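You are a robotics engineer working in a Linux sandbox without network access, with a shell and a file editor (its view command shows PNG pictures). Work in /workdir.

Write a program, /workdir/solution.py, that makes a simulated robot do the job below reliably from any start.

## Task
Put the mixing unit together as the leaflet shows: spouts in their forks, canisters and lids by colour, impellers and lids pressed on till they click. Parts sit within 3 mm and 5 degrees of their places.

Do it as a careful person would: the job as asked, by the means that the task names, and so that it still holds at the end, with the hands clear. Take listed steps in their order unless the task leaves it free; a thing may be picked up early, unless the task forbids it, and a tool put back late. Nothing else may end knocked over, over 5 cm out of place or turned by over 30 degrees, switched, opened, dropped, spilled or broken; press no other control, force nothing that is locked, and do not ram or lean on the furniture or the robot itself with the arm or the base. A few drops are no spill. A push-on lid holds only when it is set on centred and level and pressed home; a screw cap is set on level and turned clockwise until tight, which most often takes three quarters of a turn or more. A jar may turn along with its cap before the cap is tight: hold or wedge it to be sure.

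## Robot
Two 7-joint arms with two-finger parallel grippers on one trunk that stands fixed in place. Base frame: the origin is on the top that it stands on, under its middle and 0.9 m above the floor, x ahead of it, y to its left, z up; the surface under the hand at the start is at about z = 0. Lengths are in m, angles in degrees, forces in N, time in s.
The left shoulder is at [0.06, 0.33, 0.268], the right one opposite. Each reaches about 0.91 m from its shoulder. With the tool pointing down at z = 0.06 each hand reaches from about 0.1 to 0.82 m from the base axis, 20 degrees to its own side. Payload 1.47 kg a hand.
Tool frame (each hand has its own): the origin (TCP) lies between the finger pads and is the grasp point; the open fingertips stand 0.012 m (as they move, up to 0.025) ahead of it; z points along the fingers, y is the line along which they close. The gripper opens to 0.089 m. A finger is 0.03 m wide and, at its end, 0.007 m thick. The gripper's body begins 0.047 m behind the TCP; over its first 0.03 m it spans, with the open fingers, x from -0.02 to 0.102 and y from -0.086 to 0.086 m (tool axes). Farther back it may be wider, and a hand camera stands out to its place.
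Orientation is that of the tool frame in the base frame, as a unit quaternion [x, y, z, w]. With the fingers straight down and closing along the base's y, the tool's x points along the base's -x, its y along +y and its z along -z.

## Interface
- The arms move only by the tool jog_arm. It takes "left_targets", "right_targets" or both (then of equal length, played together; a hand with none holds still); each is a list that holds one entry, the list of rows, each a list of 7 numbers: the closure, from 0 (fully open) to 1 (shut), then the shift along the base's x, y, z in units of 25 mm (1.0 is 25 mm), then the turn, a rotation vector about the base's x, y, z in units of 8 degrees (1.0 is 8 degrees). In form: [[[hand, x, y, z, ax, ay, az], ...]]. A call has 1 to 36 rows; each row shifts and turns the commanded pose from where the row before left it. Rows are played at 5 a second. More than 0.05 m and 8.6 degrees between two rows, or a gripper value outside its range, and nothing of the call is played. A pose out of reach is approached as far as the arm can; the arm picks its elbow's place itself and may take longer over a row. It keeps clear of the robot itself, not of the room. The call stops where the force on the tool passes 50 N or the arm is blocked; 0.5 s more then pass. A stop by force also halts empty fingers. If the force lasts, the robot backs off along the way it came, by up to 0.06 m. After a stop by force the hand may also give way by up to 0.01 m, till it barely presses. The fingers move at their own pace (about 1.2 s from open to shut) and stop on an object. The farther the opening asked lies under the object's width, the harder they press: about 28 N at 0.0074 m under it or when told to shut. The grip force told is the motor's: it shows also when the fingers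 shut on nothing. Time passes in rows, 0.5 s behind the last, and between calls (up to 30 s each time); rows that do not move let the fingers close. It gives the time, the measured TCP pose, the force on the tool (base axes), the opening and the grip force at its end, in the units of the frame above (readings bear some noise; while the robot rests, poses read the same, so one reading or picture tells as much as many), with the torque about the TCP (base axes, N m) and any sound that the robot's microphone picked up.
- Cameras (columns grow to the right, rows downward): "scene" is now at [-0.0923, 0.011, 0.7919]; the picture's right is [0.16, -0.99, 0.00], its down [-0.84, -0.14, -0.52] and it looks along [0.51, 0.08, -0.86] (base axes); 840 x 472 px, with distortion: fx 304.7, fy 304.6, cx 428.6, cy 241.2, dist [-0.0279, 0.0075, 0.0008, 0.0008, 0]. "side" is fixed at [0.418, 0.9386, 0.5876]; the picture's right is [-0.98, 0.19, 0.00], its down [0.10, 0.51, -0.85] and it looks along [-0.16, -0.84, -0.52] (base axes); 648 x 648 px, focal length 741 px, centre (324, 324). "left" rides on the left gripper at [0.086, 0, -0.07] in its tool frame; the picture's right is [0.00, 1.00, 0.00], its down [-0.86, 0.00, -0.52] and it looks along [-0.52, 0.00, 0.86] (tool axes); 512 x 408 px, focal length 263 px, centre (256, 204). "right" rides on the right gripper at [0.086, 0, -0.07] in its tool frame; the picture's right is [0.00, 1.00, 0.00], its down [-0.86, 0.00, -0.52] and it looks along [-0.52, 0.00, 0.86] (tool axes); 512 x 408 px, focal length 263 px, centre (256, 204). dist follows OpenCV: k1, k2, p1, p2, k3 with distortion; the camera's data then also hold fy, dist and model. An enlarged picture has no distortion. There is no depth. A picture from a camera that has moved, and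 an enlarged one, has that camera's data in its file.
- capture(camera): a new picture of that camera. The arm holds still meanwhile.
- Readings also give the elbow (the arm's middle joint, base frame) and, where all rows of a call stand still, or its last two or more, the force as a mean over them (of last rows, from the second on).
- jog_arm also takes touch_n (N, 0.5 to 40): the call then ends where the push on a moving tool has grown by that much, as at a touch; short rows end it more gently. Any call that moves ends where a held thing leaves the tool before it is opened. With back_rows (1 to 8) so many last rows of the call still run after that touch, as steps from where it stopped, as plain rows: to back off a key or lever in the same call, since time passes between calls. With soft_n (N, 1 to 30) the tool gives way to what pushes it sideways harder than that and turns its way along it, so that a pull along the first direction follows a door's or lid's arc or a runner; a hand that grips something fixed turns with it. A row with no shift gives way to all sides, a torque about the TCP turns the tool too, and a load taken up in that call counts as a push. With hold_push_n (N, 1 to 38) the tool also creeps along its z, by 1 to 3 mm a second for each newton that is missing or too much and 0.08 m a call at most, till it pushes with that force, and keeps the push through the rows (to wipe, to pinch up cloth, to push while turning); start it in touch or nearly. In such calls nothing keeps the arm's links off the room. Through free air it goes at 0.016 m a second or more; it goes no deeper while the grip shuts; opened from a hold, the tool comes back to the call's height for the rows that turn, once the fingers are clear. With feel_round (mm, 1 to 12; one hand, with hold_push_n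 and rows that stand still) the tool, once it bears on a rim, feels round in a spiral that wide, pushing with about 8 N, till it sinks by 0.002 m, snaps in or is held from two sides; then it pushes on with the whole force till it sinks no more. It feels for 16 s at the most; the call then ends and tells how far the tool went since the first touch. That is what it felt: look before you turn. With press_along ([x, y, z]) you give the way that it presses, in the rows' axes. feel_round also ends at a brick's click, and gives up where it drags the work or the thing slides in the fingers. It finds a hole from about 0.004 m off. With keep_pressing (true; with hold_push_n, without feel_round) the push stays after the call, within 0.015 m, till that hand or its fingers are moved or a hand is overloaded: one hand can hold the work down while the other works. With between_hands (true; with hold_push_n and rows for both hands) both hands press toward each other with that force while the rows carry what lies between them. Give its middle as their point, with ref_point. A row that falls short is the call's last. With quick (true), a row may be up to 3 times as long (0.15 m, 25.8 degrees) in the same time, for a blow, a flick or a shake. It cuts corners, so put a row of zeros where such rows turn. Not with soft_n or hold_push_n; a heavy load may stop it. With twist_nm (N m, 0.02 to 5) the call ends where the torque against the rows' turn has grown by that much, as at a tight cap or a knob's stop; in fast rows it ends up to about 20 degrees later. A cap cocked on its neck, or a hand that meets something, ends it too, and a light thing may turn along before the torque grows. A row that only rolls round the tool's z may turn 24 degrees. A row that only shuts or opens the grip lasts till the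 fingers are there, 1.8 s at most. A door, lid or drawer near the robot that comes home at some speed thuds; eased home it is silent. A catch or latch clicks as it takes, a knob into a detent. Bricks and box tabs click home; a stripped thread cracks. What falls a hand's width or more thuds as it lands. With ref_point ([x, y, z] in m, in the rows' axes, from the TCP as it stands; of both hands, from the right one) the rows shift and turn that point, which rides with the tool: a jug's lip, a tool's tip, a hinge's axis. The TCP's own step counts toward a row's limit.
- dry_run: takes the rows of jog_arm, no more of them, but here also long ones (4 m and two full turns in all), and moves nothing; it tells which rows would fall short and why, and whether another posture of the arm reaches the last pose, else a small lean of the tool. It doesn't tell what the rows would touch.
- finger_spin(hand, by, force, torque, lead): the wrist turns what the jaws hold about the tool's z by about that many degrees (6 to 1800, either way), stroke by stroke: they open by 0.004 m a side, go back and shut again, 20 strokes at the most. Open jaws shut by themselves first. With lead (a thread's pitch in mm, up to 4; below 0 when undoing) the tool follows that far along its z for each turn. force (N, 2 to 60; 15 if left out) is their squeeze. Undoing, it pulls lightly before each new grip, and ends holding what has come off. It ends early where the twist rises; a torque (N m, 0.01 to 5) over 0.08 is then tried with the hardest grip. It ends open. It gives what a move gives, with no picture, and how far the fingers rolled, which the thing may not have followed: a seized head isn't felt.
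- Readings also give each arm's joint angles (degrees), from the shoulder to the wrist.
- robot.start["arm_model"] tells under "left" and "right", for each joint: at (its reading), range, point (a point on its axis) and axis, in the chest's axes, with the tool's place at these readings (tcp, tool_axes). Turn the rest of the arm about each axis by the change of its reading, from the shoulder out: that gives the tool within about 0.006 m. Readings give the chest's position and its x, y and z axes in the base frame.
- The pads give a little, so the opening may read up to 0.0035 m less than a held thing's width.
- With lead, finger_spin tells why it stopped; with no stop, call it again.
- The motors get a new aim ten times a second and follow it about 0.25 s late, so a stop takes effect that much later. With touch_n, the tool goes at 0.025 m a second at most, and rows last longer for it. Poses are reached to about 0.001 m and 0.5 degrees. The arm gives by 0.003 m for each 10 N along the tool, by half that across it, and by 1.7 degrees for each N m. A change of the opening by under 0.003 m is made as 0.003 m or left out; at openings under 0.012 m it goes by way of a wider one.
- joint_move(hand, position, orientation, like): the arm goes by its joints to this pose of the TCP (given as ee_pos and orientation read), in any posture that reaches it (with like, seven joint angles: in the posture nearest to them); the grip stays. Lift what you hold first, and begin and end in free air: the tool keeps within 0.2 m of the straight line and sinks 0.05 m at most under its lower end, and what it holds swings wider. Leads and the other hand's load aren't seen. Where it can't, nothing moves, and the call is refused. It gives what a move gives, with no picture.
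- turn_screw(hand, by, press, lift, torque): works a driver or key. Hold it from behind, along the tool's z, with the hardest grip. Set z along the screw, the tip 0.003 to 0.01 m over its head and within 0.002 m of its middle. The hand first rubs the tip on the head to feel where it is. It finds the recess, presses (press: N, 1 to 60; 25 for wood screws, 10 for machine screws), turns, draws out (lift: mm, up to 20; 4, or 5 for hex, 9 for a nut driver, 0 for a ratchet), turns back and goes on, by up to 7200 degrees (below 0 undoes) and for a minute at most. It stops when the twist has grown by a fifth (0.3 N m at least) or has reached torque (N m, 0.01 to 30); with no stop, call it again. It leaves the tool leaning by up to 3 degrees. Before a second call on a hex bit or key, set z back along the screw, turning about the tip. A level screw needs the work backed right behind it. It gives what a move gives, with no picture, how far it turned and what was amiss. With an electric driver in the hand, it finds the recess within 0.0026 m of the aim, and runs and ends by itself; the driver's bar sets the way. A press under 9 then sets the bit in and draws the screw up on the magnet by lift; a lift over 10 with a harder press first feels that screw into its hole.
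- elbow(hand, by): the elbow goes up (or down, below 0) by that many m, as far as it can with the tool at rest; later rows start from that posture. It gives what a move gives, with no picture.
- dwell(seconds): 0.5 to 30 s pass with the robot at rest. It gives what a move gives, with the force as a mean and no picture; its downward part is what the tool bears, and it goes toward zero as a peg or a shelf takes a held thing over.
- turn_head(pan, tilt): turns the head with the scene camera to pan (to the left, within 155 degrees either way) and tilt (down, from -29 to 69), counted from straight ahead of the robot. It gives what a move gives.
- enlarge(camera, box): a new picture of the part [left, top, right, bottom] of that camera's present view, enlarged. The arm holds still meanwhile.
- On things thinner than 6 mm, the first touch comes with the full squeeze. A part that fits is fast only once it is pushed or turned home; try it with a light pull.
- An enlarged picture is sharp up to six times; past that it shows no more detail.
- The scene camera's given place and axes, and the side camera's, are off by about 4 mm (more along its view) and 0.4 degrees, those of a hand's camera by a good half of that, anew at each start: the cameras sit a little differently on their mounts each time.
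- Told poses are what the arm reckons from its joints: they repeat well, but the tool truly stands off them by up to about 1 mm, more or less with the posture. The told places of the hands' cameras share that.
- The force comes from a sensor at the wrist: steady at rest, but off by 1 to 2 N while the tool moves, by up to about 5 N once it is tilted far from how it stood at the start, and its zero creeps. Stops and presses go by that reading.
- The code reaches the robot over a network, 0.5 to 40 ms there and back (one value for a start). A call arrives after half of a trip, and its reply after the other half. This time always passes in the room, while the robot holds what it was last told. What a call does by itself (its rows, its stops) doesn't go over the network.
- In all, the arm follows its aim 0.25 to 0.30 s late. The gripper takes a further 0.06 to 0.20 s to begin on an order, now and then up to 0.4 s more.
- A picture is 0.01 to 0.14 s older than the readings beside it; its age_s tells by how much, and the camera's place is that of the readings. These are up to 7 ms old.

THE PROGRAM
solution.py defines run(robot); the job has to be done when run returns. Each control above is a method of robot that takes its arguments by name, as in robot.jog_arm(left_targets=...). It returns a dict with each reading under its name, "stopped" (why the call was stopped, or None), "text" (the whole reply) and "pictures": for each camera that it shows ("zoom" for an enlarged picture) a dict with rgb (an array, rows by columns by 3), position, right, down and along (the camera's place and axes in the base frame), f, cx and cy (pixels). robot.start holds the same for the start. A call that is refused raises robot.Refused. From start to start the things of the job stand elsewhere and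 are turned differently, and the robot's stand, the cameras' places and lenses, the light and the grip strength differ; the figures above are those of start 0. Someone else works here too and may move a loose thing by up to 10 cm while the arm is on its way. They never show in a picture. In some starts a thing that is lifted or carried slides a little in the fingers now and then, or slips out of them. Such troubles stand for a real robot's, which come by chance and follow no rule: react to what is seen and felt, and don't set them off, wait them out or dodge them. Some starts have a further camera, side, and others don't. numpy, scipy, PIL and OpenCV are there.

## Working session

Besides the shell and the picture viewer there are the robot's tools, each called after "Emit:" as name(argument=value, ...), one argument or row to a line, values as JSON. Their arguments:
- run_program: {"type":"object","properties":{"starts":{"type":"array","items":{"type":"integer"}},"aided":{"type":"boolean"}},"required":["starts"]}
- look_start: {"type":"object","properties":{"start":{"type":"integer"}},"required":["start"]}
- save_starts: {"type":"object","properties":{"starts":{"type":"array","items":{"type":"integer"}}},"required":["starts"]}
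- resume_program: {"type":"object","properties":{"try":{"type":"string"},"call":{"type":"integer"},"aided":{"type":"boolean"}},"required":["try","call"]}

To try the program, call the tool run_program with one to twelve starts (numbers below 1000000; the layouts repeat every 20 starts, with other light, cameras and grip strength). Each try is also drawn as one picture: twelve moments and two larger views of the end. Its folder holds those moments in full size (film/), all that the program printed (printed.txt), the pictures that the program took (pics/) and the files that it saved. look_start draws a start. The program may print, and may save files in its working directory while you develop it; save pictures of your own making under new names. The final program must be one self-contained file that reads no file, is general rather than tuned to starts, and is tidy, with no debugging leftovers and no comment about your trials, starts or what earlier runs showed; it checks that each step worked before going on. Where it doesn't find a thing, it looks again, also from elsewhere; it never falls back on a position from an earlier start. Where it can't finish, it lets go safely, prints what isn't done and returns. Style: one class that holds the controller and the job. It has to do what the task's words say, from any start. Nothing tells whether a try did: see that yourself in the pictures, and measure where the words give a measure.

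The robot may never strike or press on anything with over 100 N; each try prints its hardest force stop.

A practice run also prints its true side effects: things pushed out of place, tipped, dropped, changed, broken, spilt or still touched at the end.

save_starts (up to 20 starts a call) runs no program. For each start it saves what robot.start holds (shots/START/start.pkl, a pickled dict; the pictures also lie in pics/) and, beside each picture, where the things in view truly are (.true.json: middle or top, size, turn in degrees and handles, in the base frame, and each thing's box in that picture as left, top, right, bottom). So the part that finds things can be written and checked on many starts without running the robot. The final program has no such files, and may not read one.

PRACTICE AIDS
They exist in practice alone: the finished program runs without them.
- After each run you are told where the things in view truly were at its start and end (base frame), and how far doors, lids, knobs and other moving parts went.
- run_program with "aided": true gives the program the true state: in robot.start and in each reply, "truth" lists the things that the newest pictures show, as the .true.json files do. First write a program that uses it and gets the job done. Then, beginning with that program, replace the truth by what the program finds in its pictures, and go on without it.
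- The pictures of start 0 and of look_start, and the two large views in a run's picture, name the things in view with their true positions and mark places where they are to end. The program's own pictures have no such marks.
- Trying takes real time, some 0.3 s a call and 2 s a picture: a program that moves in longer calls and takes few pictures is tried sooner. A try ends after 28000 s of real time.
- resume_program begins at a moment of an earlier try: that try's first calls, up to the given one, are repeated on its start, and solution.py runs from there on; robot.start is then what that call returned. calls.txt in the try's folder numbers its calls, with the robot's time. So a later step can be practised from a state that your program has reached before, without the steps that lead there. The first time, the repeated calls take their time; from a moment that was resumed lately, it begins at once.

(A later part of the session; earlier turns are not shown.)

```bash
cd /workdir && cat src/a_geometry.py src/b_models.py
```

```text
"""Assembles the drinks machine's mixing unit in the order that its leaflet shows.

Things are found by fitting 3D models of them to the edges in camera pictures. Each part is taken
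with a grip that clears its neighbours, measured again in the hand, brought over its seat with the
hand's camera, set down by touch, and checked before the next one is fetched.

Poses are 4x4 matrices in metres. A model's origin is the middle of its foot; +x is its front.
"""
import itertools
from types import SimpleNamespace

import cv2
import numpy as np
from scipy.spatial.transform import Rotation


# ---------------------------------------------------------------------------------------- poses

def shift(x=0.0, y=0.0, z=0.0):
    pose = np.eye(4)
    pose[:3, 3] = x, y, z
    return pose


def turn(axis, degrees):
    pose = np.eye(4)
    i, j = {"x": (1, 2), "y": (2, 0), "z": (0, 1)}[axis]
    pose[i, i] = pose[j, j] = np.cos(np.radians(degrees))
    pose[j, i] = np.sin(np.radians(degrees))
    pose[i, j] = -pose[j, i]
    return pose


def from_twist(twist):
    """The pose for three shifts and a rotation vector."""
    pose = shift(*twist[:3])
    pose[:3, :3] = Rotation.from_rotvec(twist[3:]).as_matrix()
    return pose


def to_twist(pose):
    return np.r_[pose[:3, 3], Rotation.from_matrix(pose[:3, :3]).as_rotvec()]


def inverse(pose):
    return np.linalg.inv(pose)


def apply(pose, points):
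    return np.asarray(points) @ pose[:3, :3].T + pose[:3, 3]


def unit(vectors):
    return vectors / np.maximum(np.linalg.norm(vectors, axis=-1, keepdims=True), 1e-12)


def wrap(degrees, period=360.0):
    return (degrees + period / 2) % period - period / 2


def heading(pose):
    return np.degrees(np.arctan2(pose[1, 0], pose[0, 0]))


def tilt(pose):
    return np.degrees(np.arccos(np.clip(pose[2, 2], -1, 1)))


def distance(a, b):
    return np.linalg.norm(a[:3, 3] - b[:3, 3])


# --------------------------------------------------------------------------------------- meshes

def circle(radius, z, count=48):
    angles = np.arange(count) * 2 * np.pi / count
    return np.c_[radius * np.cos(angles), radius * np.sin(angles), np.full(count, z)]


def oblong(half_x, half_y, z, corner=0.0):
    """A rectangular ring, with rounded corners if a corner radius is given."""
    ring = []
    for quarter, signs in enumerate([(1, 1), (-1, 1), (-1, -1), (1, -1)]):
        for angle in np.radians(90 * quarter + np.linspace(0, 90, 5 if corner else 1)):
            ring.append([signs[0] * (half_x - corner) + corner * np.cos(angle),
                         signs[1] * (half_y - corner) + corner * np.sin(angle), z])
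    return np.array(ring)


def loft(rings, paint, pose=np.eye(4)):
    """A skin over rings (in mm) that run from the foot up the outside and down the inside.

    paint names one colour, or one for each band. Returns triangles and their colours."""
    paints = paint if isinstance(paint, list) else [paint] * (len(rings) - 1)
    triangles, colours = [], []
    for low, high, colour in zip(rings, rings[1:], paints):
        low_next, high_next = np.roll(low, -1, axis=0), np.roll(high, -1, axis=0)
        triangles += [np.stack([low, low_next, high_next], 1), np.stack([low, high_next, high], 1)]
        colours += [colour] * (2 * len(low))
    return apply(pose, np.concatenate(triangles) / 1000), colours


def lathe(profile, paint, pose=np.eye(4), count=48):
    return loft([circle(radius, z, count) for radius, z in profile], paint, pose)


def block(xs, ys, zs, paint):
    half_x, half_y = abs(xs[1] - xs[0]) / 2, abs(ys[1] - ys[0]) / 2
    rings = [oblong(0, 0, zs[0]), oblong(half_x, half_y, zs[0]),
             oblong(half_x, half_y, zs[1]), oblong(0, 0, zs[1])]
    return loft(rings, paint, shift(np.mean(xs) / 1000, np.mean(ys) / 1000))


def mesh(*pieces, plain=()):
    """Joins lofts into a model. The plain ones hide what is behind them but give no edges."""
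    triangles = np.concatenate([piece[0] for piece in pieces + tuple(plain)])
    colours = np.concatenate([piece[1] for piece in pieces + tuple(plain)])
    edged = np.arange(len(triangles)) < sum(len(piece[0]) for piece in pieces)
    normals = np.cross(triangles[:, 1] - triangles[:, 0], triangles[:, 2] - triangles[:, 0])
    areas = np.linalg.norm(normals, axis=1) / 2
    real = areas > 1e-11
    triangles, colours, areas, normals = triangles[real], colours[real], areas[real], unit(normals[real])
    shared = {}
    for face in np.flatnonzero(edged[real]):
        corners = [tuple(corner) for corner in np.round(triangles[face], 7)]
        for i in range(3):
            shared.setdefault(tuple(sorted([corners[i - 1], corners[i]])), []).append(face)
    ends = np.array([key for key, faces in shared.items() if len(faces) == 2]).reshape(-1, 2, 3)
    sides = np.array([faces for faces in shared.values() if len(faces) == 2], int).reshape(-1, 2)
    bend = np.sum(normals[sides[:, 0]] * normals[sides[:, 1]], axis=1)
    sharp = (bend < 0.6) | (colours[sides[:, 0]] != colours[sides[:, 1]])
    useful = sharp | (bend < 0.9999)
    return SimpleNamespace(triangles=triangles, colours=colours, normals=normals, areas=areas,
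                           ends=ends[useful], sides=sides[useful], sharp=sharp[useful])


# ------------------------------------------------------------------- the things (sizes in mm)

def at(x=0.0, y=0.0, z=0.0):
    return shift(x / 1000, y / 1000, z / 1000)


def spout(radius, start, bend, end_z, paint):
    """A pipe that runs from start to bend, both (x, z), and there turns down to end_z."""
    section = circle(radius, 0, 16)
    pivot = shift(bend[0] - radius - 0.2, 0, bend[1] - radius - 0.2)
    frames = [shift(start[0], 0, start[1])]
    frames += [pivot @ turn("y", angle) @ shift(z=radius + 0.2) for angle in range(0, 91, 18)]
    frames += [shift(bend[0], 0, end_z) @ turn("y", 90)]
    rings = [apply(frame @ turn("y", 90), section) for frame in frames]
    return loft(rings + [np.tile([bend[0], 0, end_z], (16, 1))], paint)


def tub(profile, paint):
    """A closed body with rounded corners, from rings of (half x, half y, z, corner radius)."""
    ends = [(1e-3, 1e-3, ring[2], 1e-3) for ring in (profile[0], profile[-1])]
    return loft([oblong(*ring) for ring in [ends[0], *profile, ends[1]]], paint)


def fence(half_x, half_y, foot, knee, top, paint, pose):
    """A low wall with a lead-in that holds a part in its place."""
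    profile = [(0, foot), (0, top), (1, top), (3, knee), (3, foot)]
    return loft([oblong(half_x - inset, half_y - inset, z) for inset, z in profile], paint, pose)


def solid(half_x, half_y, low, high, corner=0.0, pose=np.eye(4)):
    """An upright prism with rounded corners, for keeping clear of things."""
    return (pose @ at(z=(low + high) / 2),
            np.array([half_x, half_y, (high - low) / 2]) / 1000, corner / 1000)


def thing(kind, model, solids, colour, repeat, **more):
    """repeat is the turn in degrees after which the thing looks the same; 0 for a round one."""
    corners = np.unique(model.triangles.reshape(-1, 3).round(4), axis=0)
    middle = (corners.min(0) + corners.max(0)) / 2
    return SimpleNamespace(kind=kind, name=kind, model=model, solids=solids, colour=colour, repeat=repeat,
                           corners=corners, middle=middle, pose=None, mounted=False,
                           radius=np.linalg.norm(corners - middle, axis=1).max(), **more)


def make_chassis():
    pieces = [block((-118, 118), (-98, 98), (3, 6), ""), fence(27.7, 78.7, 6, 11, 14.2, "black", at(88))]
    solids = [solid(118, 98, 0, 6), solid(27.7, 78.7, 0, 14, pose=at(88)),
              solid(34, 94, 0, 38, pose=at(20)), solid(50, 94, 0, 125, pose=at(-64))]
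    for y, colour in ((-50, "green"), (50, "brown")):
        pieces += [lathe([(19, 38), (19, 45), (17.2, 48), (0, 48)], "white", at(18, y), 24),
                   lathe([(2.95, 48), (2.95, 59), (1.95, 61), (0, 61)], "", at(18, y), 12),
                   fence(46.6, 29.7, 115, 120, 125, colour, at(-64, y)),
                   block((-106.8, -21.2), (y - 25.3, y + 25.3), (115, 115.4), colour)]
        solids += [solid(19, 19, 0, 48, 19, at(18, y)), solid(3, 3, 0, 61, 3, at(18, y)),
                   solid(4, 10.6, 0, 66, pose=at(50, y))]
        for side in (-1, 1):
            top = np.array([0, 1.4 * side, 0])
            rings = [oblong(4, 2.4, 38), oblong(4, 2.4, 59), oblong(4, 1, 66) + top, oblong(0, 0, 66) + top]
            pieces.append(loft(rings, "black", at(50, y + 8.15 * side)))
    plain = [block((-114, -14), (-94, 94), (6, 115), ""), block((-14, 54), (-94, 94), (6, 38), "black")]
    return thing("chassis", mesh(*pieces, plain=plain), solids, "black", 360)


def make_leaflet():
    slope = at(96) @ turn("y", -28)
    triangles, colours = block((-3, 0), (-210, 210), (0, 300), "white")
    solids = [solid(3, 210, 0, 300, pose=slope), solid(50, 210, 0, 150, pose=at(-46))]
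    return thing("leaflet", mesh((apply(slope, triangles), colours)), solids, "white", 360)


def make_pan():
    body = tub([(24, 75, 0, 5), (24, 75, 20, 5), (22, 73, 20, 3), (22, 73, 3, 3)], "black")
    bars = [block((-22, 22), (y - 2, y + 2), (19.4, 19.5), "") for y in range(-68, 69, 8)]
    return thing("pan", mesh(body, *bars), [solid(24, 75, 0, 20)], "black", 180, width=48, tips=11)


def make_impeller():
    profile = [(0, 0), (15.5, 0), (15.5, 2.9), (7, 2.9), (7, 20.5), (6.55, 21.55), (5.5, 22), (0, 22)]
    solids = [solid(15.5, 15.5, 0, 5, 15.5), solid(7, 7, 0, 22, 7)]
    return thing("impeller", mesh(lathe(profile, "red")), solids, "red", 0, width=14, tips=7)


def make_chamber():
    model = mesh(lathe([(19.6, 0), (23.6, 0), (23.6, 42), (19.6, 42), (19.6, 0)], "blue"),
                 spout(4.85, (23, 19.3), (60, 17.7), 8, "blue"))
    solids = [solid(23.6, 23.6, 0, 42, 23.6), solid(21, 5, 8, 24, pose=at(44))]
    return thing("chamber", model, solids, "blue", 360, width=47, tips=19)


def make_funnel():
    profile = [(12, 0), (17, 0), (18.8, 3), (18.8, 8), (23.6, 8), (28, 22), (28, 38), (25, 38),
               (25, 22), (12, 8), (12, 0)]
    return thing("funnel", mesh(lathe(profile, "white")), [solid(28, 28, 0, 38, 28)], "white", 0,
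                 width=55, tips=18)


def make_cover():
    profile = [(12, 0), (23, 0), (24.3, 2), (24.3, 6), (28, 6), (28, 16), (12, 16), (12, 0)]
    return thing("cover", mesh(lathe(profile, "black")), [solid(28, 28, 0, 16, 28)], "black", 0,
                 width=55, tips=7)


def make_canister(colour):
    profile = [(42.6, 26, z, 4.9) for z in (0, 15.4, 51.1, 70)] + [(40.6, 24, z, 3) for z in (70, 57.4)]
    model = mesh(tub(profile, ["", "", colour, "white", "white", "white", ""]),
                 spout(7.9, (42, 27.4), (83.5, 27.4), 17, "white"))
    solids = [solid(42.6, 26, 0, 70, 5), solid(25, 8, 17, 36, pose=at(67))]
    return thing("canister", model, solids, "white", 360, width=52, tips=40)


def make_lid(colour):
    edge = [(1.6, 6), (0.5, 6.5), (0, 7.6), (0, 13.4), (0.5, 14.5), (1.6, 15)]
    profile = [(39.5, 23, 0, 1), (39.5, 23, 6, 1)] + [(43.4 - e, 26.9 - e, z, 1.62 - e) for e, z in edge]
    return thing("lid", mesh(tub(profile, colour)), [solid(43.5, 27, 0, 15)], colour, 180, width=54, tips=5)


def make_parts():
    """The parts in the leaflet's order, each with its seat on the chassis and what it rests on."""
    pan = make_pan()
    pan.seat, pan.below = at(88, 0, 6), None
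    lanes = []
    for y, colour, drink in ((-50, "green", "tea"), (50, "brown", "coffee")):
        lane = [make_impeller(), make_chamber(), make_funnel(), make_cover(),
                make_canister(colour), make_lid(colour)]
        seats = [(18, 48), (18, 38), (18, 72), (18, 104), (-64, 115), (-64, 179)]
        for part, (x, z), below in zip(lane, seats, [None, None, lane[1], lane[2], None, lane[4]]):
            part.name, part.seat, part.below = f"{drink} {part.kind}", at(x, y, z), below
        lanes.append(lane)
    return [pan] + [part for pair in zip(*lanes) for part in pair]


def make_robot_base():
    """The arms' columns and the head's post, in the base frame."""
    solids = [solid(42, 42, 0, 100, 42), solid(75, 22, 0, 105, pose=at(10)), solid(50, 20, 0, 700, pose=at(-5))]
    columns = []
    for y in (-330, 330):
        solids += [solid(65, 65, 0, 12, 65, at(60, y)), solid(47, 47, 0, 320, 47, at(60, y))]
        columns.append(lathe([(65, 0), (65, 12), (47, 12), (47, 170), (70, 220), (70, 320), (0, 320)],
                             "", at(60, y), 12))
    base = thing("robot", mesh(plain=columns), solids, "", 360)
    base.pose = np.eye(4)
    return base


# -------------------------------------------------------------------------------------- the hand

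HANDS = ("left", "right")
SHOULDER = {"left": np.array([0.06, 0.33]), "right": np.array([0.06, -0.33])}
FULL_GAP = 0.089
DOWN = turn("x", 180)
CAMERA = shift(0.086, 0, -0.0707) @ turn("y", -31.07) @ turn("z", 90)


def fingertip(gap):
    """How far the fingertips stand ahead of the TCP at an opening."""
    return np.interp(gap * 1000, [13, 31, 48.6, 62, 76, 89], [25.2, 25.2, 23.4, 21.2, 17.3, 12.5]) / 1000


def finger_screen(gap):
    """The fingers as a model that hides things from the hand's camera."""
    pad, tip = gap * 500 + 0.8, fingertip(gap) * 1000
    pieces = []
    for side in (-1, 1):
        pieces += [block((-17, 17), (side * pad, side * (pad + 8)), (tip - 43, tip + 1), ""),
                   block((-9, 9), (side * pad, side * (pad + 15)), (tip - 43, tip - 9), ""),
                   block((-16, 16), (side * pad, side * (pad + 20)), (tip - 75, tip - 40), ""),
                   block((-8, 8), (side * pad, side * (pad + 50)), (tip - 75, tip - 48), "")]
    return mesh(plain=pieces)
```

```bash
cd /workdir && cat src/c_vision.py tools/lib.py tools/devbase.py tools/pm.py tools/mont.py tools/tr.py; cat solution.py | tail -70
```

```text
# --------------------------------------------------------------------------------------- vision

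def make_view(picture, correction=np.eye(4)):
    """A picture with the pose of its camera (x right, y down, z along the view)."""
    told = shift(*picture["position"])
    axes = np.column_stack([picture["right"], picture["down"], picture["along"]])
    told[:3, :3] = Rotation.from_matrix(axes).as_matrix()
    rgb = np.asarray(picture["rgb"], np.float32)
    return SimpleNamespace(rgb=cv2.GaussianBlur(rgb, (0, 0), 0.7), told=told, pose=told @ correction,
                           f=picture["f"], centre=np.array([picture["cx"], picture["cy"]]) - 0.5,
                           size=np.array(rgb.shape[1::-1]), screens=[], layers={})


def project(view, points):
    local = apply(inverse(view.pose), points)
    return view.centre + view.f * local[..., :2] / np.maximum(local[..., 2:], 1e-4)


def sample(image, pixels):
    """Interpolated values of an image at a two-dimensional array of pixel positions."""
    return cv2.remap(image, pixels.astype(np.float32), None, cv2.INTER_LINEAR,
                     borderMode=cv2.BORDER_REPLICATE)


def in_frame(view, points, margin=4):
    pixels = project(view, points)
    return np.all((pixels > margin) & (pixels < view.size - 1 - margin), axis=-1)


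def unhidden(eye, points, screens):
    """Which points are not behind any of the screens, a list of (model, pose)."""
    seen = np.ones(len(points), bool)
    for model, pose in screens:
        local_eye = apply(inverse(pose), eye)
        corners = model.triangles - local_eye
        facing = np.einsum("ij,ij->i", unit(corners[:, 0]), model.normals) < -1e-3
        rays = apply(inverse(pose), points) - local_eye
        middle = corners.mean((0, 1))
        reach = np.linalg.norm(corners - middle, axis=2).max()
        near = np.flatnonzero(seen & (np.linalg.norm(np.cross(unit(rays), middle), axis=1) < reach))
        if len(near) and facing.any():
            rays = (rays[near] - 0.0005 * unit(rays[near])).astype(np.float32)
            a, b, c = rays @ np.linalg.inv(corners[facing]).astype(np.float32).transpose(2, 1, 0)
            seen[near] = ~np.any((a > 0) & (b > 0) & (c > 0) & (a + b + c > 1), axis=1)
    return seen


def outline(view, model, pose, screens=(), count=400):
    """Points on the creases and silhouettes that the view should show, with their directions."""
    eye = apply(inverse(pose), view.pose[:3, 3])
    front = (np.einsum("ij,ij->i", eye - model.triangles[:, 0], model.normals) > 0)[model.sides]
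    ends = apply(pose, model.ends[(front[:, 0] != front[:, 1]) | (model.sharp & front.any(1))])
    rays = unit(ends - view.pose[:3, 3])
    run = np.r_[0, np.cumsum(view.f * np.linalg.norm(rays[:, 1] - rays[:, 0], axis=1))]
    place = np.interp(np.arange(0.5, run[-1], 1.5), run, np.arange(len(run)))
    edge = place.astype(int)
    along = ends[edge, 1] - ends[edge, 0]
    points = ends[edge, 0] + (place - edge)[:, None] * along
    keep = np.flatnonzero(in_frame(view, points))
    keep = keep[::max(1, len(keep) // count)]
    keep = keep[unhidden(view.pose[:3, 3], points[keep], [(model, pose), *view.screens, *screens])]
    return points[keep], unit(along[keep])


def edge_normals(view, points, directions):
    pixels = project(view, points)
    tangents = unit(project(view, points + 1e-4 * directions) - pixels)
    return pixels, tangents[:, ::-1] * (1, -1)


def nearest_edges(view, pixels, normals, reach):
    """How far along each normal the picture has an edge, and how clear (0 to 1) that edge is."""
    steps = np.arange(-np.ceil(reach) - 2, np.ceil(reach) + 3)
    lines = pixels[:, None] + steps[:, None] * normals[:, None]
    tangents = normals[:, None, ::-1] * (1, -1)
    profile = np.mean([sample(view.rgb, lines + k * tangents) for k in (-1.5, 0, 1.5)], axis=0)
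    slope = np.linalg.norm(profile[:, 2:] - profile[:, :-2], axis=2)
    slope /= 0.04 * (profile[:, 1:-1].mean(2) + 60)
    before, here, after = slope[:, :-2], slope[:, 1:-1], slope[:, 2:]
    clarity = np.clip((here - 0.7) / 2, 0, 1) * (here >= before) * (here > after)
    offsets = steps[2:-2] + np.clip((after - before) / (4 * here - 2 * before - 2 * after + 1e-6), -1, 1)
    best = np.argmax(clarity * np.sqrt(here) * np.exp(-2 * (offsets / reach) ** 2), axis=1)
    rows = np.arange(len(pixels))
    return offsets[rows, best], clarity[rows, best]


def surface(view, model, pose, screens=(), count=150):
    """Points on the painted faces that the view should show, with their colours."""
    sight = unit(apply(inverse(pose), view.pose[:3, 3]) - model.triangles.mean(1))
    share = model.areas * np.clip(np.sum(sight * model.normals, axis=1), 0, 1) ** 2 * (model.colours != "")
    random = np.random.default_rng(0)
    faces = random.choice(len(share), count, p=share / share.sum())
    points = apply(pose, np.einsum("ij,ijk->ik", random.dirichlet([1] * 3, count), model.triangles[faces]))
    seen = in_frame(view, points)
    seen &= unhidden(view.pose[:3, 3], points, [(model, pose), *view.screens, *screens])
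    return points[seen], model.colours[faces[seen]]


def layers(view, scale):
    """The picture reduced by a whole factor: maps of edge direction and of each colour."""
    if scale not in view.layers:
        width, height = view.size // scale
        rgb = cv2.resize(view.rgb[:height * scale, :width * scale], (width, height), interpolation=cv2.INTER_AREA)
        across, down = (cv2.Sobel(rgb, cv2.CV_32F, dx, 1 - dx) / 4 for dx in (1, 0))
        doubled = np.sum((across + 1j * down) ** 2, axis=2)
        doubled /= np.abs(doubled) + (0.08 * (rgb.mean(2) + 60)) ** 2
        view.layers[scale] = {"edge": doubled.astype(np.complex64), **colour_maps(rgb)}
    return view.layers[scale]


def colour_maps(rgb):
    return {}


def metres_per_pixel(view, point):
    return max(apply(inverse(view.pose), point)[2], 0.03) / view.f


def slide(view, item, pose, radius, freedom, screens):
    """Slides the item's image over the picture. Returns the best match and the pose that gives it."""
    points, directions = outline(view, item.model, pose, screens, 130)
    spots, colours = surface(view, item.model, pose, screens, 70)
    if len(points) < 15 or len(spots) < 5:
        return 0.0, pose
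    middle = points.mean(0)
    size = metres_per_pixel(view, middle)
    scale = max(1, round(max(radius / 20, 0.0005) / size))
    maps = layers(view, scale)
    steps = np.arange(-int(radius / size / scale) - 1, int(radius / size / scale) + 2)

    def around(image, pixels):
        columns, rows = (pixels / scale).astype(int).T[:, :, None] + steps
        return image[rows.clip(0, image.shape[0] - 1)[:, :, None], columns.clip(0, image.shape[1] - 1)[:, None]]

    pixels, normals = edge_normals(view, points, directions)
    expected = ((normals[:, 0] - 1j * normals[:, 1]) ** 2).astype(np.complex64)
    match = np.tensordot(expected, around(maps["edge"], pixels + 0.5), 1).real / len(points)
    if len(maps) > 1:
        match *= sum(around(maps[colour], project(view, spots[colours == colour]) + 0.5).sum(0)
                     for colour in set(colours)) / len(spots) + 0.1
    row, column = np.unravel_index(np.argmax(match), match.shape)
    moves = freedom[:3, :3]
    gain = (project(view, middle + 1e-3 * moves.T) - project(view, middle)).T / 1e-3
    return match.max(), shift(*moves @ np.linalg.pinv(gain) @ (scale * steps[[column, row]])) @ pose


def leeway(millimetres, degrees, frame=np.eye(4)):
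    """How far a pose may be off, along and about the axes of a frame: one column for each way."""
    return np.kron(np.eye(2), frame[:3, :3]) * np.r_[np.divide(millimetres, 1000), np.radians(degrees)]


def nudged(item, pose, twist):
    """The pose after a twist, in base axes, about the item's middle."""
    middle = shift(*apply(pose, item.middle))
    return middle @ from_twist(twist) @ inverse(middle) @ pose


def fit(views, item, poses_of, numbers, reaches, screens):
    """Adjusts numbers, each expected within about 1 of 0, till the item's edges lie on the pictures'.

    poses_of(numbers) gives the item's pose in each view; reaches are the search widths in mm."""
    numbers = np.array(numbers, float)
    unity = np.eye(len(numbers))
    for reach in reaches:
        stiffness, pull = unity.copy(), -numbers
        variants = zip(*[poses_of(numbers + 1e-3 * step) for step in unity])
        for view, pose, others in zip(views, poses_of(numbers), variants):
            points, directions = outline(view, item.model, pose, screens, 600)
            if len(points) < 10:
                continue
            pixels, normals = edge_normals(view, points, directions)
            width = max(2.5, reach / 1000 / metres_per_pixel(view, points.mean(0)))
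            offsets, clarity = nearest_edges(view, pixels, normals, width)
            slopes = np.array([np.sum((project(view, apply(other @ inverse(pose), points)) - pixels) * normals, 1)
                               for other in others]) / 1e-3
            weights = clarity / (1 + (3 * offsets / width) ** 2) ** 2 / width ** 2
            stiffness += (slopes * weights) @ slopes.T
            pull += slopes @ (weights * offsets)
        numbers += np.linalg.solve(stiffness, pull)
    return numbers


def agreement(view, item, pose, screens):
    """The share of the item's edges that the picture bears out, and that of its colours."""
    points, directions = outline(view, item.model, pose, screens)
    spots, colours = surface(view, item.model, pose, screens)
    if len(points) < 30 or len(spots) < 8:
        return 0.0, 0.0
    tolerance = max(1.0, 0.0003 / metres_per_pixel(view, points.mean(0)))
    offsets, clarity = nearest_edges(view, *edge_normals(view, points, directions), 2.5 * tolerance)
    maps = colour_maps(sample(view.rgb, project(view, spots)[None]))
    return (np.mean(np.sqrt(clarity) * (np.abs(offsets) < tolerance)),
            np.mean([maps[colour][0, i] for i, colour in enumerate(colours)]) if maps else 1)


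def register(view, item, guesses, radius, freedom, screens=()):
    """The item's pose near the best of the guesses, and how well (0 to 1) it matches the picture."""
    _, pose = max((slide(view, item, guess, radius, freedom, screens) for guess in guesses), key=lambda m: m[0])
    if radius > 0.012:
        turns = (-5, -2.5, 0, 2.5, 5) if item.repeat else (0,)
        guesses = [nudged(item, pose, np.radians([0, 0, 0, 0, 0, angle])) for angle in turns]
        return register(view, item, guesses, 0.008, freedom, screens)
    numbers = fit([view], item, lambda n: [nudged(item, pose, freedom @ n)], np.zeros(6),
                  (3, 2.5, 2, 1.5, 1, 0.7, 0.5), screens)
    pose = nudged(item, pose, freedom @ numbers)
    return pose, agreement(view, item, pose, screens)
import pickle,sys,glob,json,time
sys.path.insert(0,'/workdir/tools')
for _f in sorted(glob.glob('/workdir/src/[a-y]_*.py')): exec(compile(open(_f).read(),_f,'exec'))
from pm import mont
np.set_printoptions(suppress=True,precision=2,linewidth=160)
def toolpose(st,h):
    T=shift(*st[h+'_ee_pos']); T[:3,:3]=Rotation.from_quat(st[h+'_orientation']).as_matrix(); return T
def overlay(view,items,sc=1,count=600):
    im=cv2.resize(np.clip(view.rgb,0,255).astype(np.uint8),None,fx=sc,fy=sc,interpolation=cv2.INTER_CUBIC)
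    for k,(m,T) in enumerate(items):
        p,d=outline(view,m,T,[it for j,it in enumerate(items) if j!=k],count)
        for u in (project(view,p)+0.5)*sc-0.5: 
            x,y=int(round(u[0])),int(round(u[1])); im[y,x]=(255,0,255)
            if sc>1.2: im[y:y+2,x:x+2]=(255,0,255)
    return im
import numpy as np, pickle, time
from scipy.spatial.transform import Rotation as Rot
DOWN=np.diag([-1.,1,-1])
def Rz(d): return Rot.from_euler('z',d,degrees=True).as_matrix()
def Ry(d): return Rot.from_euler('y',d,degrees=True).as_matrix()
def Rx(d): return Rot.from_euler('x',d,degrees=True).as_matrix()
class Dev:
    def __init__(s,robot):
        s.r=robot; s.st=robot.start; s.cl={'left':0,'right':0}; s.pics=[]
    def pose(s,h): return np.array(s.st[h+'_ee_pos']),Rot.from_quat(s.st[h+'_orientation']).as_matrix()
    def rows(s,h,p,R,step=0.03,cl=None,frm=None):
        p0,R0=frm or s.pose(h); d=np.array(p)-p0; w=np.degrees(Rot.from_matrix(R@R0.T).as_rotvec())
        n=int(max(1,np.ceil(np.linalg.norm(d)/step),np.ceil(np.linalg.norm(w)/8)))
        if cl is not None: s.cl[h]=cl
        return [[s.cl[h],*(d/n/0.025).tolist(),*(w/n/8).tolist()]]*n
    def go(s,h,p,R,step=0.03,cl=None,**k):
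        rows=s.rows(h,p,R,step,cl)
        for i in range(0,len(rows),36):
            s.st=s.r.jog_arm(**{h+'_targets':[rows[i:i+36]]},**k)
        q,Q=s.pose(h)
        print('go',h,np.round(p,3),'err',np.round((q-p)*1000,1),round(np.degrees(Rot.from_matrix(Q@R.T).magnitude()),2),s.st['stopped'],s.st[h+'_joint angles'],s.st['time'])
    def pic(s,cam,box=None,tag=''):
        r=s.r.capture(camera=cam) if box is None else s.r.enlarge(camera=cam,box=[int(b) for b in box])
        p=dict(r['pictures'][cam if box is None else 'zoom']); p['cam']=cam; p['tag']=tag
        p['st']={k:v for k,v in s.st.items() if k not in('pictures','text','arm_model')}
        s.pics.append(p); return p
    def view(s,h,pt,dist,yaw,pitch=0):
        R=Rz(yaw)@DOWN@Ry(pitch)
        c=np.array(pt)-dist*R@np.array([-0.516,0,0.857])
        s.go(h,c-R@np.array([0.086,0,-0.07]),R)
    def zoom(s,h,z,tag='',c=(256,204)):
        return s.pic(h,[c[0]-256/z,c[1]-204/z,c[0]+256/z,c[1]+204/z],tag)
    def save(s): pickle.dump(s.pics,open('pics.pkl','wb'))
import sys, cv2, numpy as np, pickle
def mont(ims,cols,out,sc=1,labs=None):
    ims=[cv2.resize(np.ascontiguousarray(i[...,::-1]),None,fx=sc,fy=sc,interpolation=cv2.INTER_AREA if sc<1 else cv2.INTER_CUBIC) for i in ims]
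    h=max(i.shape[0] for i in ims); w=max(i.shape[1] for i in ims); rows=(len(ims)+cols-1)//cols
    M=np.zeros((rows*h,cols*w,3),np.uint8)
    for k,i in enumerate(ims):
        if labs: cv2.putText(i,str(labs[k]),(2,14),0,0.5,(0,0,0),3);cv2.putText(i,str(labs[k]),(2,14),0,0.5,(255,255,255),1)
        M[k//cols*h:k//cols*h+i.shape[0],k%cols*w:k%cols*w+i.shape[1]]=i
    cv2.imwrite(out,M)
if __name__=='__main__':
    P=pickle.load(open(sys.argv[1],'rb')); out=sys.argv[2]; cols=int(sys.argv[3]); sc=float(sys.argv[4]); sel=sys.argv[5:]
    I=[i for s in sel for i,p in enumerate(P) if p['tag']==s or str(i)==s or s=='all']
    mont([P[i]['rgb'] for i in I],cols,out,sc,[f"{i} {P[i]['tag']}" for i in I])
import sys, cv2, numpy as np
# usage: mont.py out cols scale files...
out=sys.argv[1]; cols=int(sys.argv[2]); sc=float(sys.argv[3]); fs=sys.argv[4:]
ims=[cv2.imread(f) for f in fs]
ims=[cv2.resize(i,None,fx=sc,fy=sc,interpolation=cv2.INTER_AREA if sc<1 else cv2.INTER_CUBIC) for i in ims]
h=max(i.shape[0] for i in ims); w=max(i.shape[1] for i in ims)
rows=(len(ims)+cols-1)//cols
M=np.zeros((rows*h,cols*w,3),np.uint8)
for k,i in enumerate(ims):
    i=i.copy()
    p=fs[k].split('/'); lab=(p[-3] if len(p)>2 else '')+' '+p[-1][:-4]
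    cv2.putText(i,lab,(2,12),0,0.4,(0,0,0),3);cv2.putText(i,lab,(2,12),0,0.4,(255,255,255),1)
    M[k//cols*h:k//cols*h+i.shape[0],k%cols*w:k%cols*w+i.shape[1]]=i
cv2.imwrite(out,M)
import json,glob,pickle,sys
for i in range(20):
    T={}
    for f in glob.glob(f'shots/{i}/pics/*.true.json'):
        for t in json.load(open(f))['things']:
            T[(t['name'],tuple(t['centre']))]=t
    s=pickle.load(open(f'shots/{i}/start.pkl','rb'))
    print('==',i,s['left_ee_pos'],s['right_ee_pos'],s['head pan, tilt'],s['pictures']['scene']['position'],s['chest position'],s['arm_model']['left']['point'][0])
    print('  '+'; '.join(f"{k[0].split()[0][:2]}{k[0].split()[-1][:4]} {t['centre'][0]:.3f},{t['centre'][1]:.3f} {t['yaw']:.0f}" for k,t in sorted(T.items()) if any(w in k[0] for w in ('mixer','cani','impe','whip','steam'))))
    print('  ',{k[0].split()[-1]:(t['size'],t['foot_top_z'][0]) for k,t in T.items() if any(w in k[0] for w in ('mixer','cani','impe','whip','steam'))} if i<3 else '')
import numpy as np, pickle, time
from scipy.spatial.transform import Rotation as Rot
DOWN=np.diag([-1.,1,-1])
def Rz(d): return Rot.from_euler('z',d,degrees=True).as_matrix()
def Ry(d): return Rot.from_euler('y',d,degrees=True).as_matrix()
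def Rx(d): return Rot.from_euler('x',d,degrees=True).as_matrix()
class Dev:
    def __init__(s,robot):
        s.r=robot; s.st=robot.start; s.cl={'left':0,'right':0}; s.pics=[]
    def pose(s,h): return np.array(s.st[h+'_ee_pos']),Rot.from_quat(s.st[h+'_orientation']).as_matrix()
    def rows(s,h,p,R,step=0.03,cl=None,frm=None):
        p0,R0=frm or s.pose(h); d=np.array(p)-p0; w=np.degrees(Rot.from_matrix(R@R0.T).as_rotvec())
        n=int(max(1,np.ceil(np.linalg.norm(d)/step),np.ceil(np.linalg.norm(w)/8)))
        if cl is not None: s.cl[h]=cl
        return [[s.cl[h],*(d/n/0.025).tolist(),*(w/n/8).tolist()]]*n
    def go(s,h,p,R,step=0.03,cl=None,**k):
        rows=s.rows(h,p,R,step,cl)
        for i in range(0,len(rows),36):
            s.st=s.r.jog_arm(**{h+'_targets':[rows[i:i+36]]},**k)
        q,Q=s.pose(h)
        print('go',h,np.round(p,3),'err',np.round((q-p)*1000,1),round(np.degrees(Rot.from_matrix(Q@R.T).magnitude()),2),s.st['stopped'],s.st[h+'_joint angles'],s.st['time'])
    def pic(s,cam,box=None,tag=''):
        r=s.r.capture(camera=cam) if box is None else s.r.enlarge(camera=cam,box=[int(b) for b in box])
        p=dict(r['pictures'][cam if box is None else 'zoom']); p['cam']=cam; p['tag']=tag
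        p['st']={k:v for k,v in s.st.items() if k not in('pictures','text','arm_model')}
        s.pics.append(p); return p
    def view(s,h,pt,dist,yaw,pitch=0):
        R=Rz(yaw)@DOWN@Ry(pitch)
        c=np.array(pt)-dist*R@np.array([-0.516,0,0.857])
        s.go(h,c-R@np.array([0.086,0,-0.07]),R)
    def zoom(s,h,z,tag='',c=(256,204)):
        return s.pic(h,[c[0]-256/z,c[1]-204/z,c[0]+256/z,c[1]+204/z],tag)
    def save(s): pickle.dump(s.pics,open('pics.pkl','wb'))
def run(robot):
    d=Dev(robot)
    T={}
    def tr(r):
        for t in r.get('truth',[]): T[t['name'],tuple(t['centre'])]=t
    tr(robot.start)
    ch=[t for t in robot.start['truth'] if 'chassis' in t['name']][0]['centre']
    def pic(cam,box,tag):
        p=d.pic(cam,box,tag); p['truth']=robot.dwell(seconds=0.5).get('truth',[]); tr(p)
    def zoom(h,z,tag,c=(256,204)): pic(h,[c[0]-256/z,c[1]-204/z,c[0]+256/z,c[1]+204/z],tag)
    def park(h,s):
        d.go(h,[0.3,s*0.48,0.33],Rz(s*70)@DOWN,step=0.045)
        d.st=robot.elbow(hand=h,by=0.2); print(d.st[h+'_joint angles'],d.st['time'],d.st['stopped'])
    try:
        park('left',1); park('right',-1)
        c=robot.start['pictures']['scene']
        for y in (-0.17,0.36):
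            v=np.array([0.31,y,0.03])-c['position']; u=c['cx']+c['f']*(v@c['right'])/(v@c['along']); w=c['cy']+c['f']*(v@c['down'])/(v@c['along'])
            pic('scene',[u-165,w-93,u+165,w+93],'scene')
        for h,s in (('right',-1),('left',1)):
            ps=np.array([t['centre'] for t in T.values() if any(w in t['name'] for w in ('drip','canister','impe','whip','steam','funn')) and s*(t['centre'][1]-ch[1])>0])
            d.view(h,(ps.min(0)+ps.max(0))/2+[0,s*0.04,0],0.36,s*90); zoom(h,1.4,'tray',(256,150))
            for yaw in (180,90,0):
                d.view(h,[ch[0],ch[1],0.085],0.26,s*yaw); zoom(h,1.35,'ch',(256,180))
            if h=='right': park(h,s)
    finally: d.save()
```

```bash
cd /workdir && python tools/pm.py runs/006_start22/pics.pkl tmp/m.png 3 0.8 all && python - <<'E'
import pickle
P=pickle.load(open('runs/006_start22/pics.pkl','rb'))
for p in P: print(p['tag'],p['cam'],p['rgb'].shape,round(p['f']),len(p['truth']))
print(P[0].keys()); print(P[0]['truth'][:3]); print(P[0]['st'])
E
```

```text
scene scene (475, 840, 3) 810 16
scene scene (475, 840, 3) 800 16
tray right (408, 512, 3) 369 16
ch right (408, 512, 3) 354 16
ch right (408, 512, 3) 354 16
ch right (408, 512, 3) 354 16
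tray left (408, 512, 3) 369 16
ch left (408, 512, 3) 354 16
ch left (408, 512, 3) 354 16
ch left (408, 512, 3) 354 16
dict_keys(['position', 'right', 'down', 'along', 'f', 'cx', 'cy', 'age_s', 'rgb', 'cam', 'tag', 'st', 'truth'])
[{'name': 'mixer chassis', 'centre': [0.271, 0.038, 0.063], 'size': [0.196, 0.236, 0.125], 'yaw': -91.0, 'tilt': 0, 'foot_top_z': [0.0, 0.125]}, {'name': 'mixer drip pan', 'centre': [0.26, 0.402, 0.014], 'size': [0.15, 0.048, 0.02], 'yaw': 180.0, 'tilt': 0, 'foot_top_z': [0.004, 0.024]}, {'name': 'blue whipper chamber', 'centre': [0.254, -0.13, 0.025], 'size': [0.047, 0.088, 0.042], 'yaw': -90.0, 'tilt': 0, 'foot_top_z': [0.004, 0.046]}]
{'stopped': None, 'time': 8.5, 'left_ee_pos': [0.3004, 0.4792, 0.3308], 'left_orientation': [-0.573, 0.82, -0.001, -0.001], 'left_wrist_force': [0.0, 0.0, 0.0], 'left_wrist_torque': [0.0, 0.0, 0.0], 'left_finger_gap': 0.0888, 'left_finger_force': 0.1, 'left_joint angles': [-13.7, -39.6, -12.4, 133.2, -7.8, 85.8, -132.9], 'left_elbow': [-0.086, 0.306, 0.5269], 'right_ee_pos': [0.2998, -0.48, 0.3295], 'right_orientation': [0.574, 0.819, 0.0, -0.001], 'right_wrist_force': [0.2, 0.0, 0.0], 'right_wrist_torque': [0.01, 0.02, 0.0], 'right_finger_gap': 0.0888, 'right_finger_force': 0.0, 'right_joint angles': [-23.3, -38.7, -6.1, 133.6, -3.8, 85.1, -137.6], 'right_elbow': [-0.073, -0.2789, 0.5289], 'right hand out of reach, approached as far as the arm can': 'row 1', 'chest position': [0.0001, -0.0, 0.2678], 'chest axes': [[1.0, 0.0001, 0.0], [-0.0001, 1.0, 0.0], [0.0, 0.0, 1.0]], 'head pan, tilt': [-2.1, 62.8], 'truth': [{'name': 'mixer chassis', 'centre': [0.271, 0.038, 0.063], 'size': [0.196, 0.236, 0.125], 'yaw': -91.0, 'tilt': 0, 'foot_top_z': [0.0, 0.125]}, {'name': 'mixer drip pan', 'centre': [0.26, 0.402, 0.014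], 'size': [0.15, 0.048, 0.02], 'yaw': 180.0, 'tilt': 0, 'foot_top_z': [0.004, 0.024]}, {'name': 'blue whipper chamber', 'centre': [0.254, -0.13, 0.025], 'size': [0.047, 0.088, 0.042], 'yaw': -90.0, 'tilt': 0, 'foot_top_z': [0.004, 0.046]}, {'name': 'white mixer funnel', 'centre': [0.343, -0.125, 0.023], 'size': [0.056, 0.056, 0.038], 'yaw': -90.0, 'tilt': 0, 'foot_top_z': [0.004, 0.042]}, {'name': 'black steam cover', 'centre': [0.43, -0.125, 0.012], 'size': [0.056, 0.056, 0.016], 'yaw': -90.0, 'tilt': 0, 'foot_top_z': [0.004, 0.02]}, {'name': 'green tea canister', 'centre': [0.312, 0.329, 0.039], 'size': [0.052, 0.134, 0.07], 'yaw': 88.0, 'tilt': 0, 'foot_top_z': [0.004, 0.074]}, {'name': 'blue whipper chamber', 'centre': [0.211, -0.207, 0.025], 'size': [0.047, 0.088, 0.042], 'yaw': -94.0, 'tilt': 0, 'foot_top_z': [0.004, 0.046]}, {'name': 'white mixer funnel', 'centre': [0.343, -0.212, 0.023], 'size': [0.056, 0.056, 0.038], 'yaw': -90.0, 'tilt': 0, 'foot_top_z': [0.004, 0.042]}, {'name': 'black steam cover', 'centre': [0.443, -0.216, 0.012], 'size': [0.056, 0.056, 0.016], 'yaw': 147.0, 'tilt': 0, 'foot_top_z': [0.004, 0.02]}, {'name': 'brown coffee canister', 'centre': [0.381, 0.243, 0.039], 'size': [0.052, 0.134, 0.07], 'yaw': -90.0, 'tilt': 0, 'foot_top_z': [0.004, 0.074]}, {'name': 'red impeller', 'centre': [0.261, -0.309, 0.015], 'size': [0.031, 0.031, 0.022], 'yaw': 134.0, 'tilt': 0, 'foot_top_z': [0.004, 0.026]}, {'name': 'green canister lid', 'centre': [0.41, -0.3, 0.012], 'size': [0.054, 0.087, 0.015], 'yaw': -90.0, 'tilt': 0, 'foot_top_z': [0.004, 0.019]}, {'name': 'red impeller', 'centre': [0.331, -0.282, 0.015], 'size': [0.031, 0.031, 0.022], 'yaw': -26.0, 'tilt': 0, 'foot_top_z': [0.004, 0.026]}, {'name': 'brown canister lid', 'centre': [0.405, 0.417, 0.012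], 'size': [0.054, 0.087, 0.015], 'yaw': -90.0, 'tilt': 0, 'foot_top_z': [0.004, 0.019]}, {'name': 'chai jug', 'centre': [0.3, 0.641, 0.05], 'size': [0.122, 0.08, 0.1], 'yaw': 90.0, 'tilt': 0, 'foot_top_z': [0.0, 0.1]}, {'name': 'yellow canister tray', 'centre': [0.33, 0.33, 0.006], 'size': [0.27, 0.3, 0.012], 'yaw': -90.0, 'tilt': 0, 'foot_top_z': [0.0, 0.012]}]}
```

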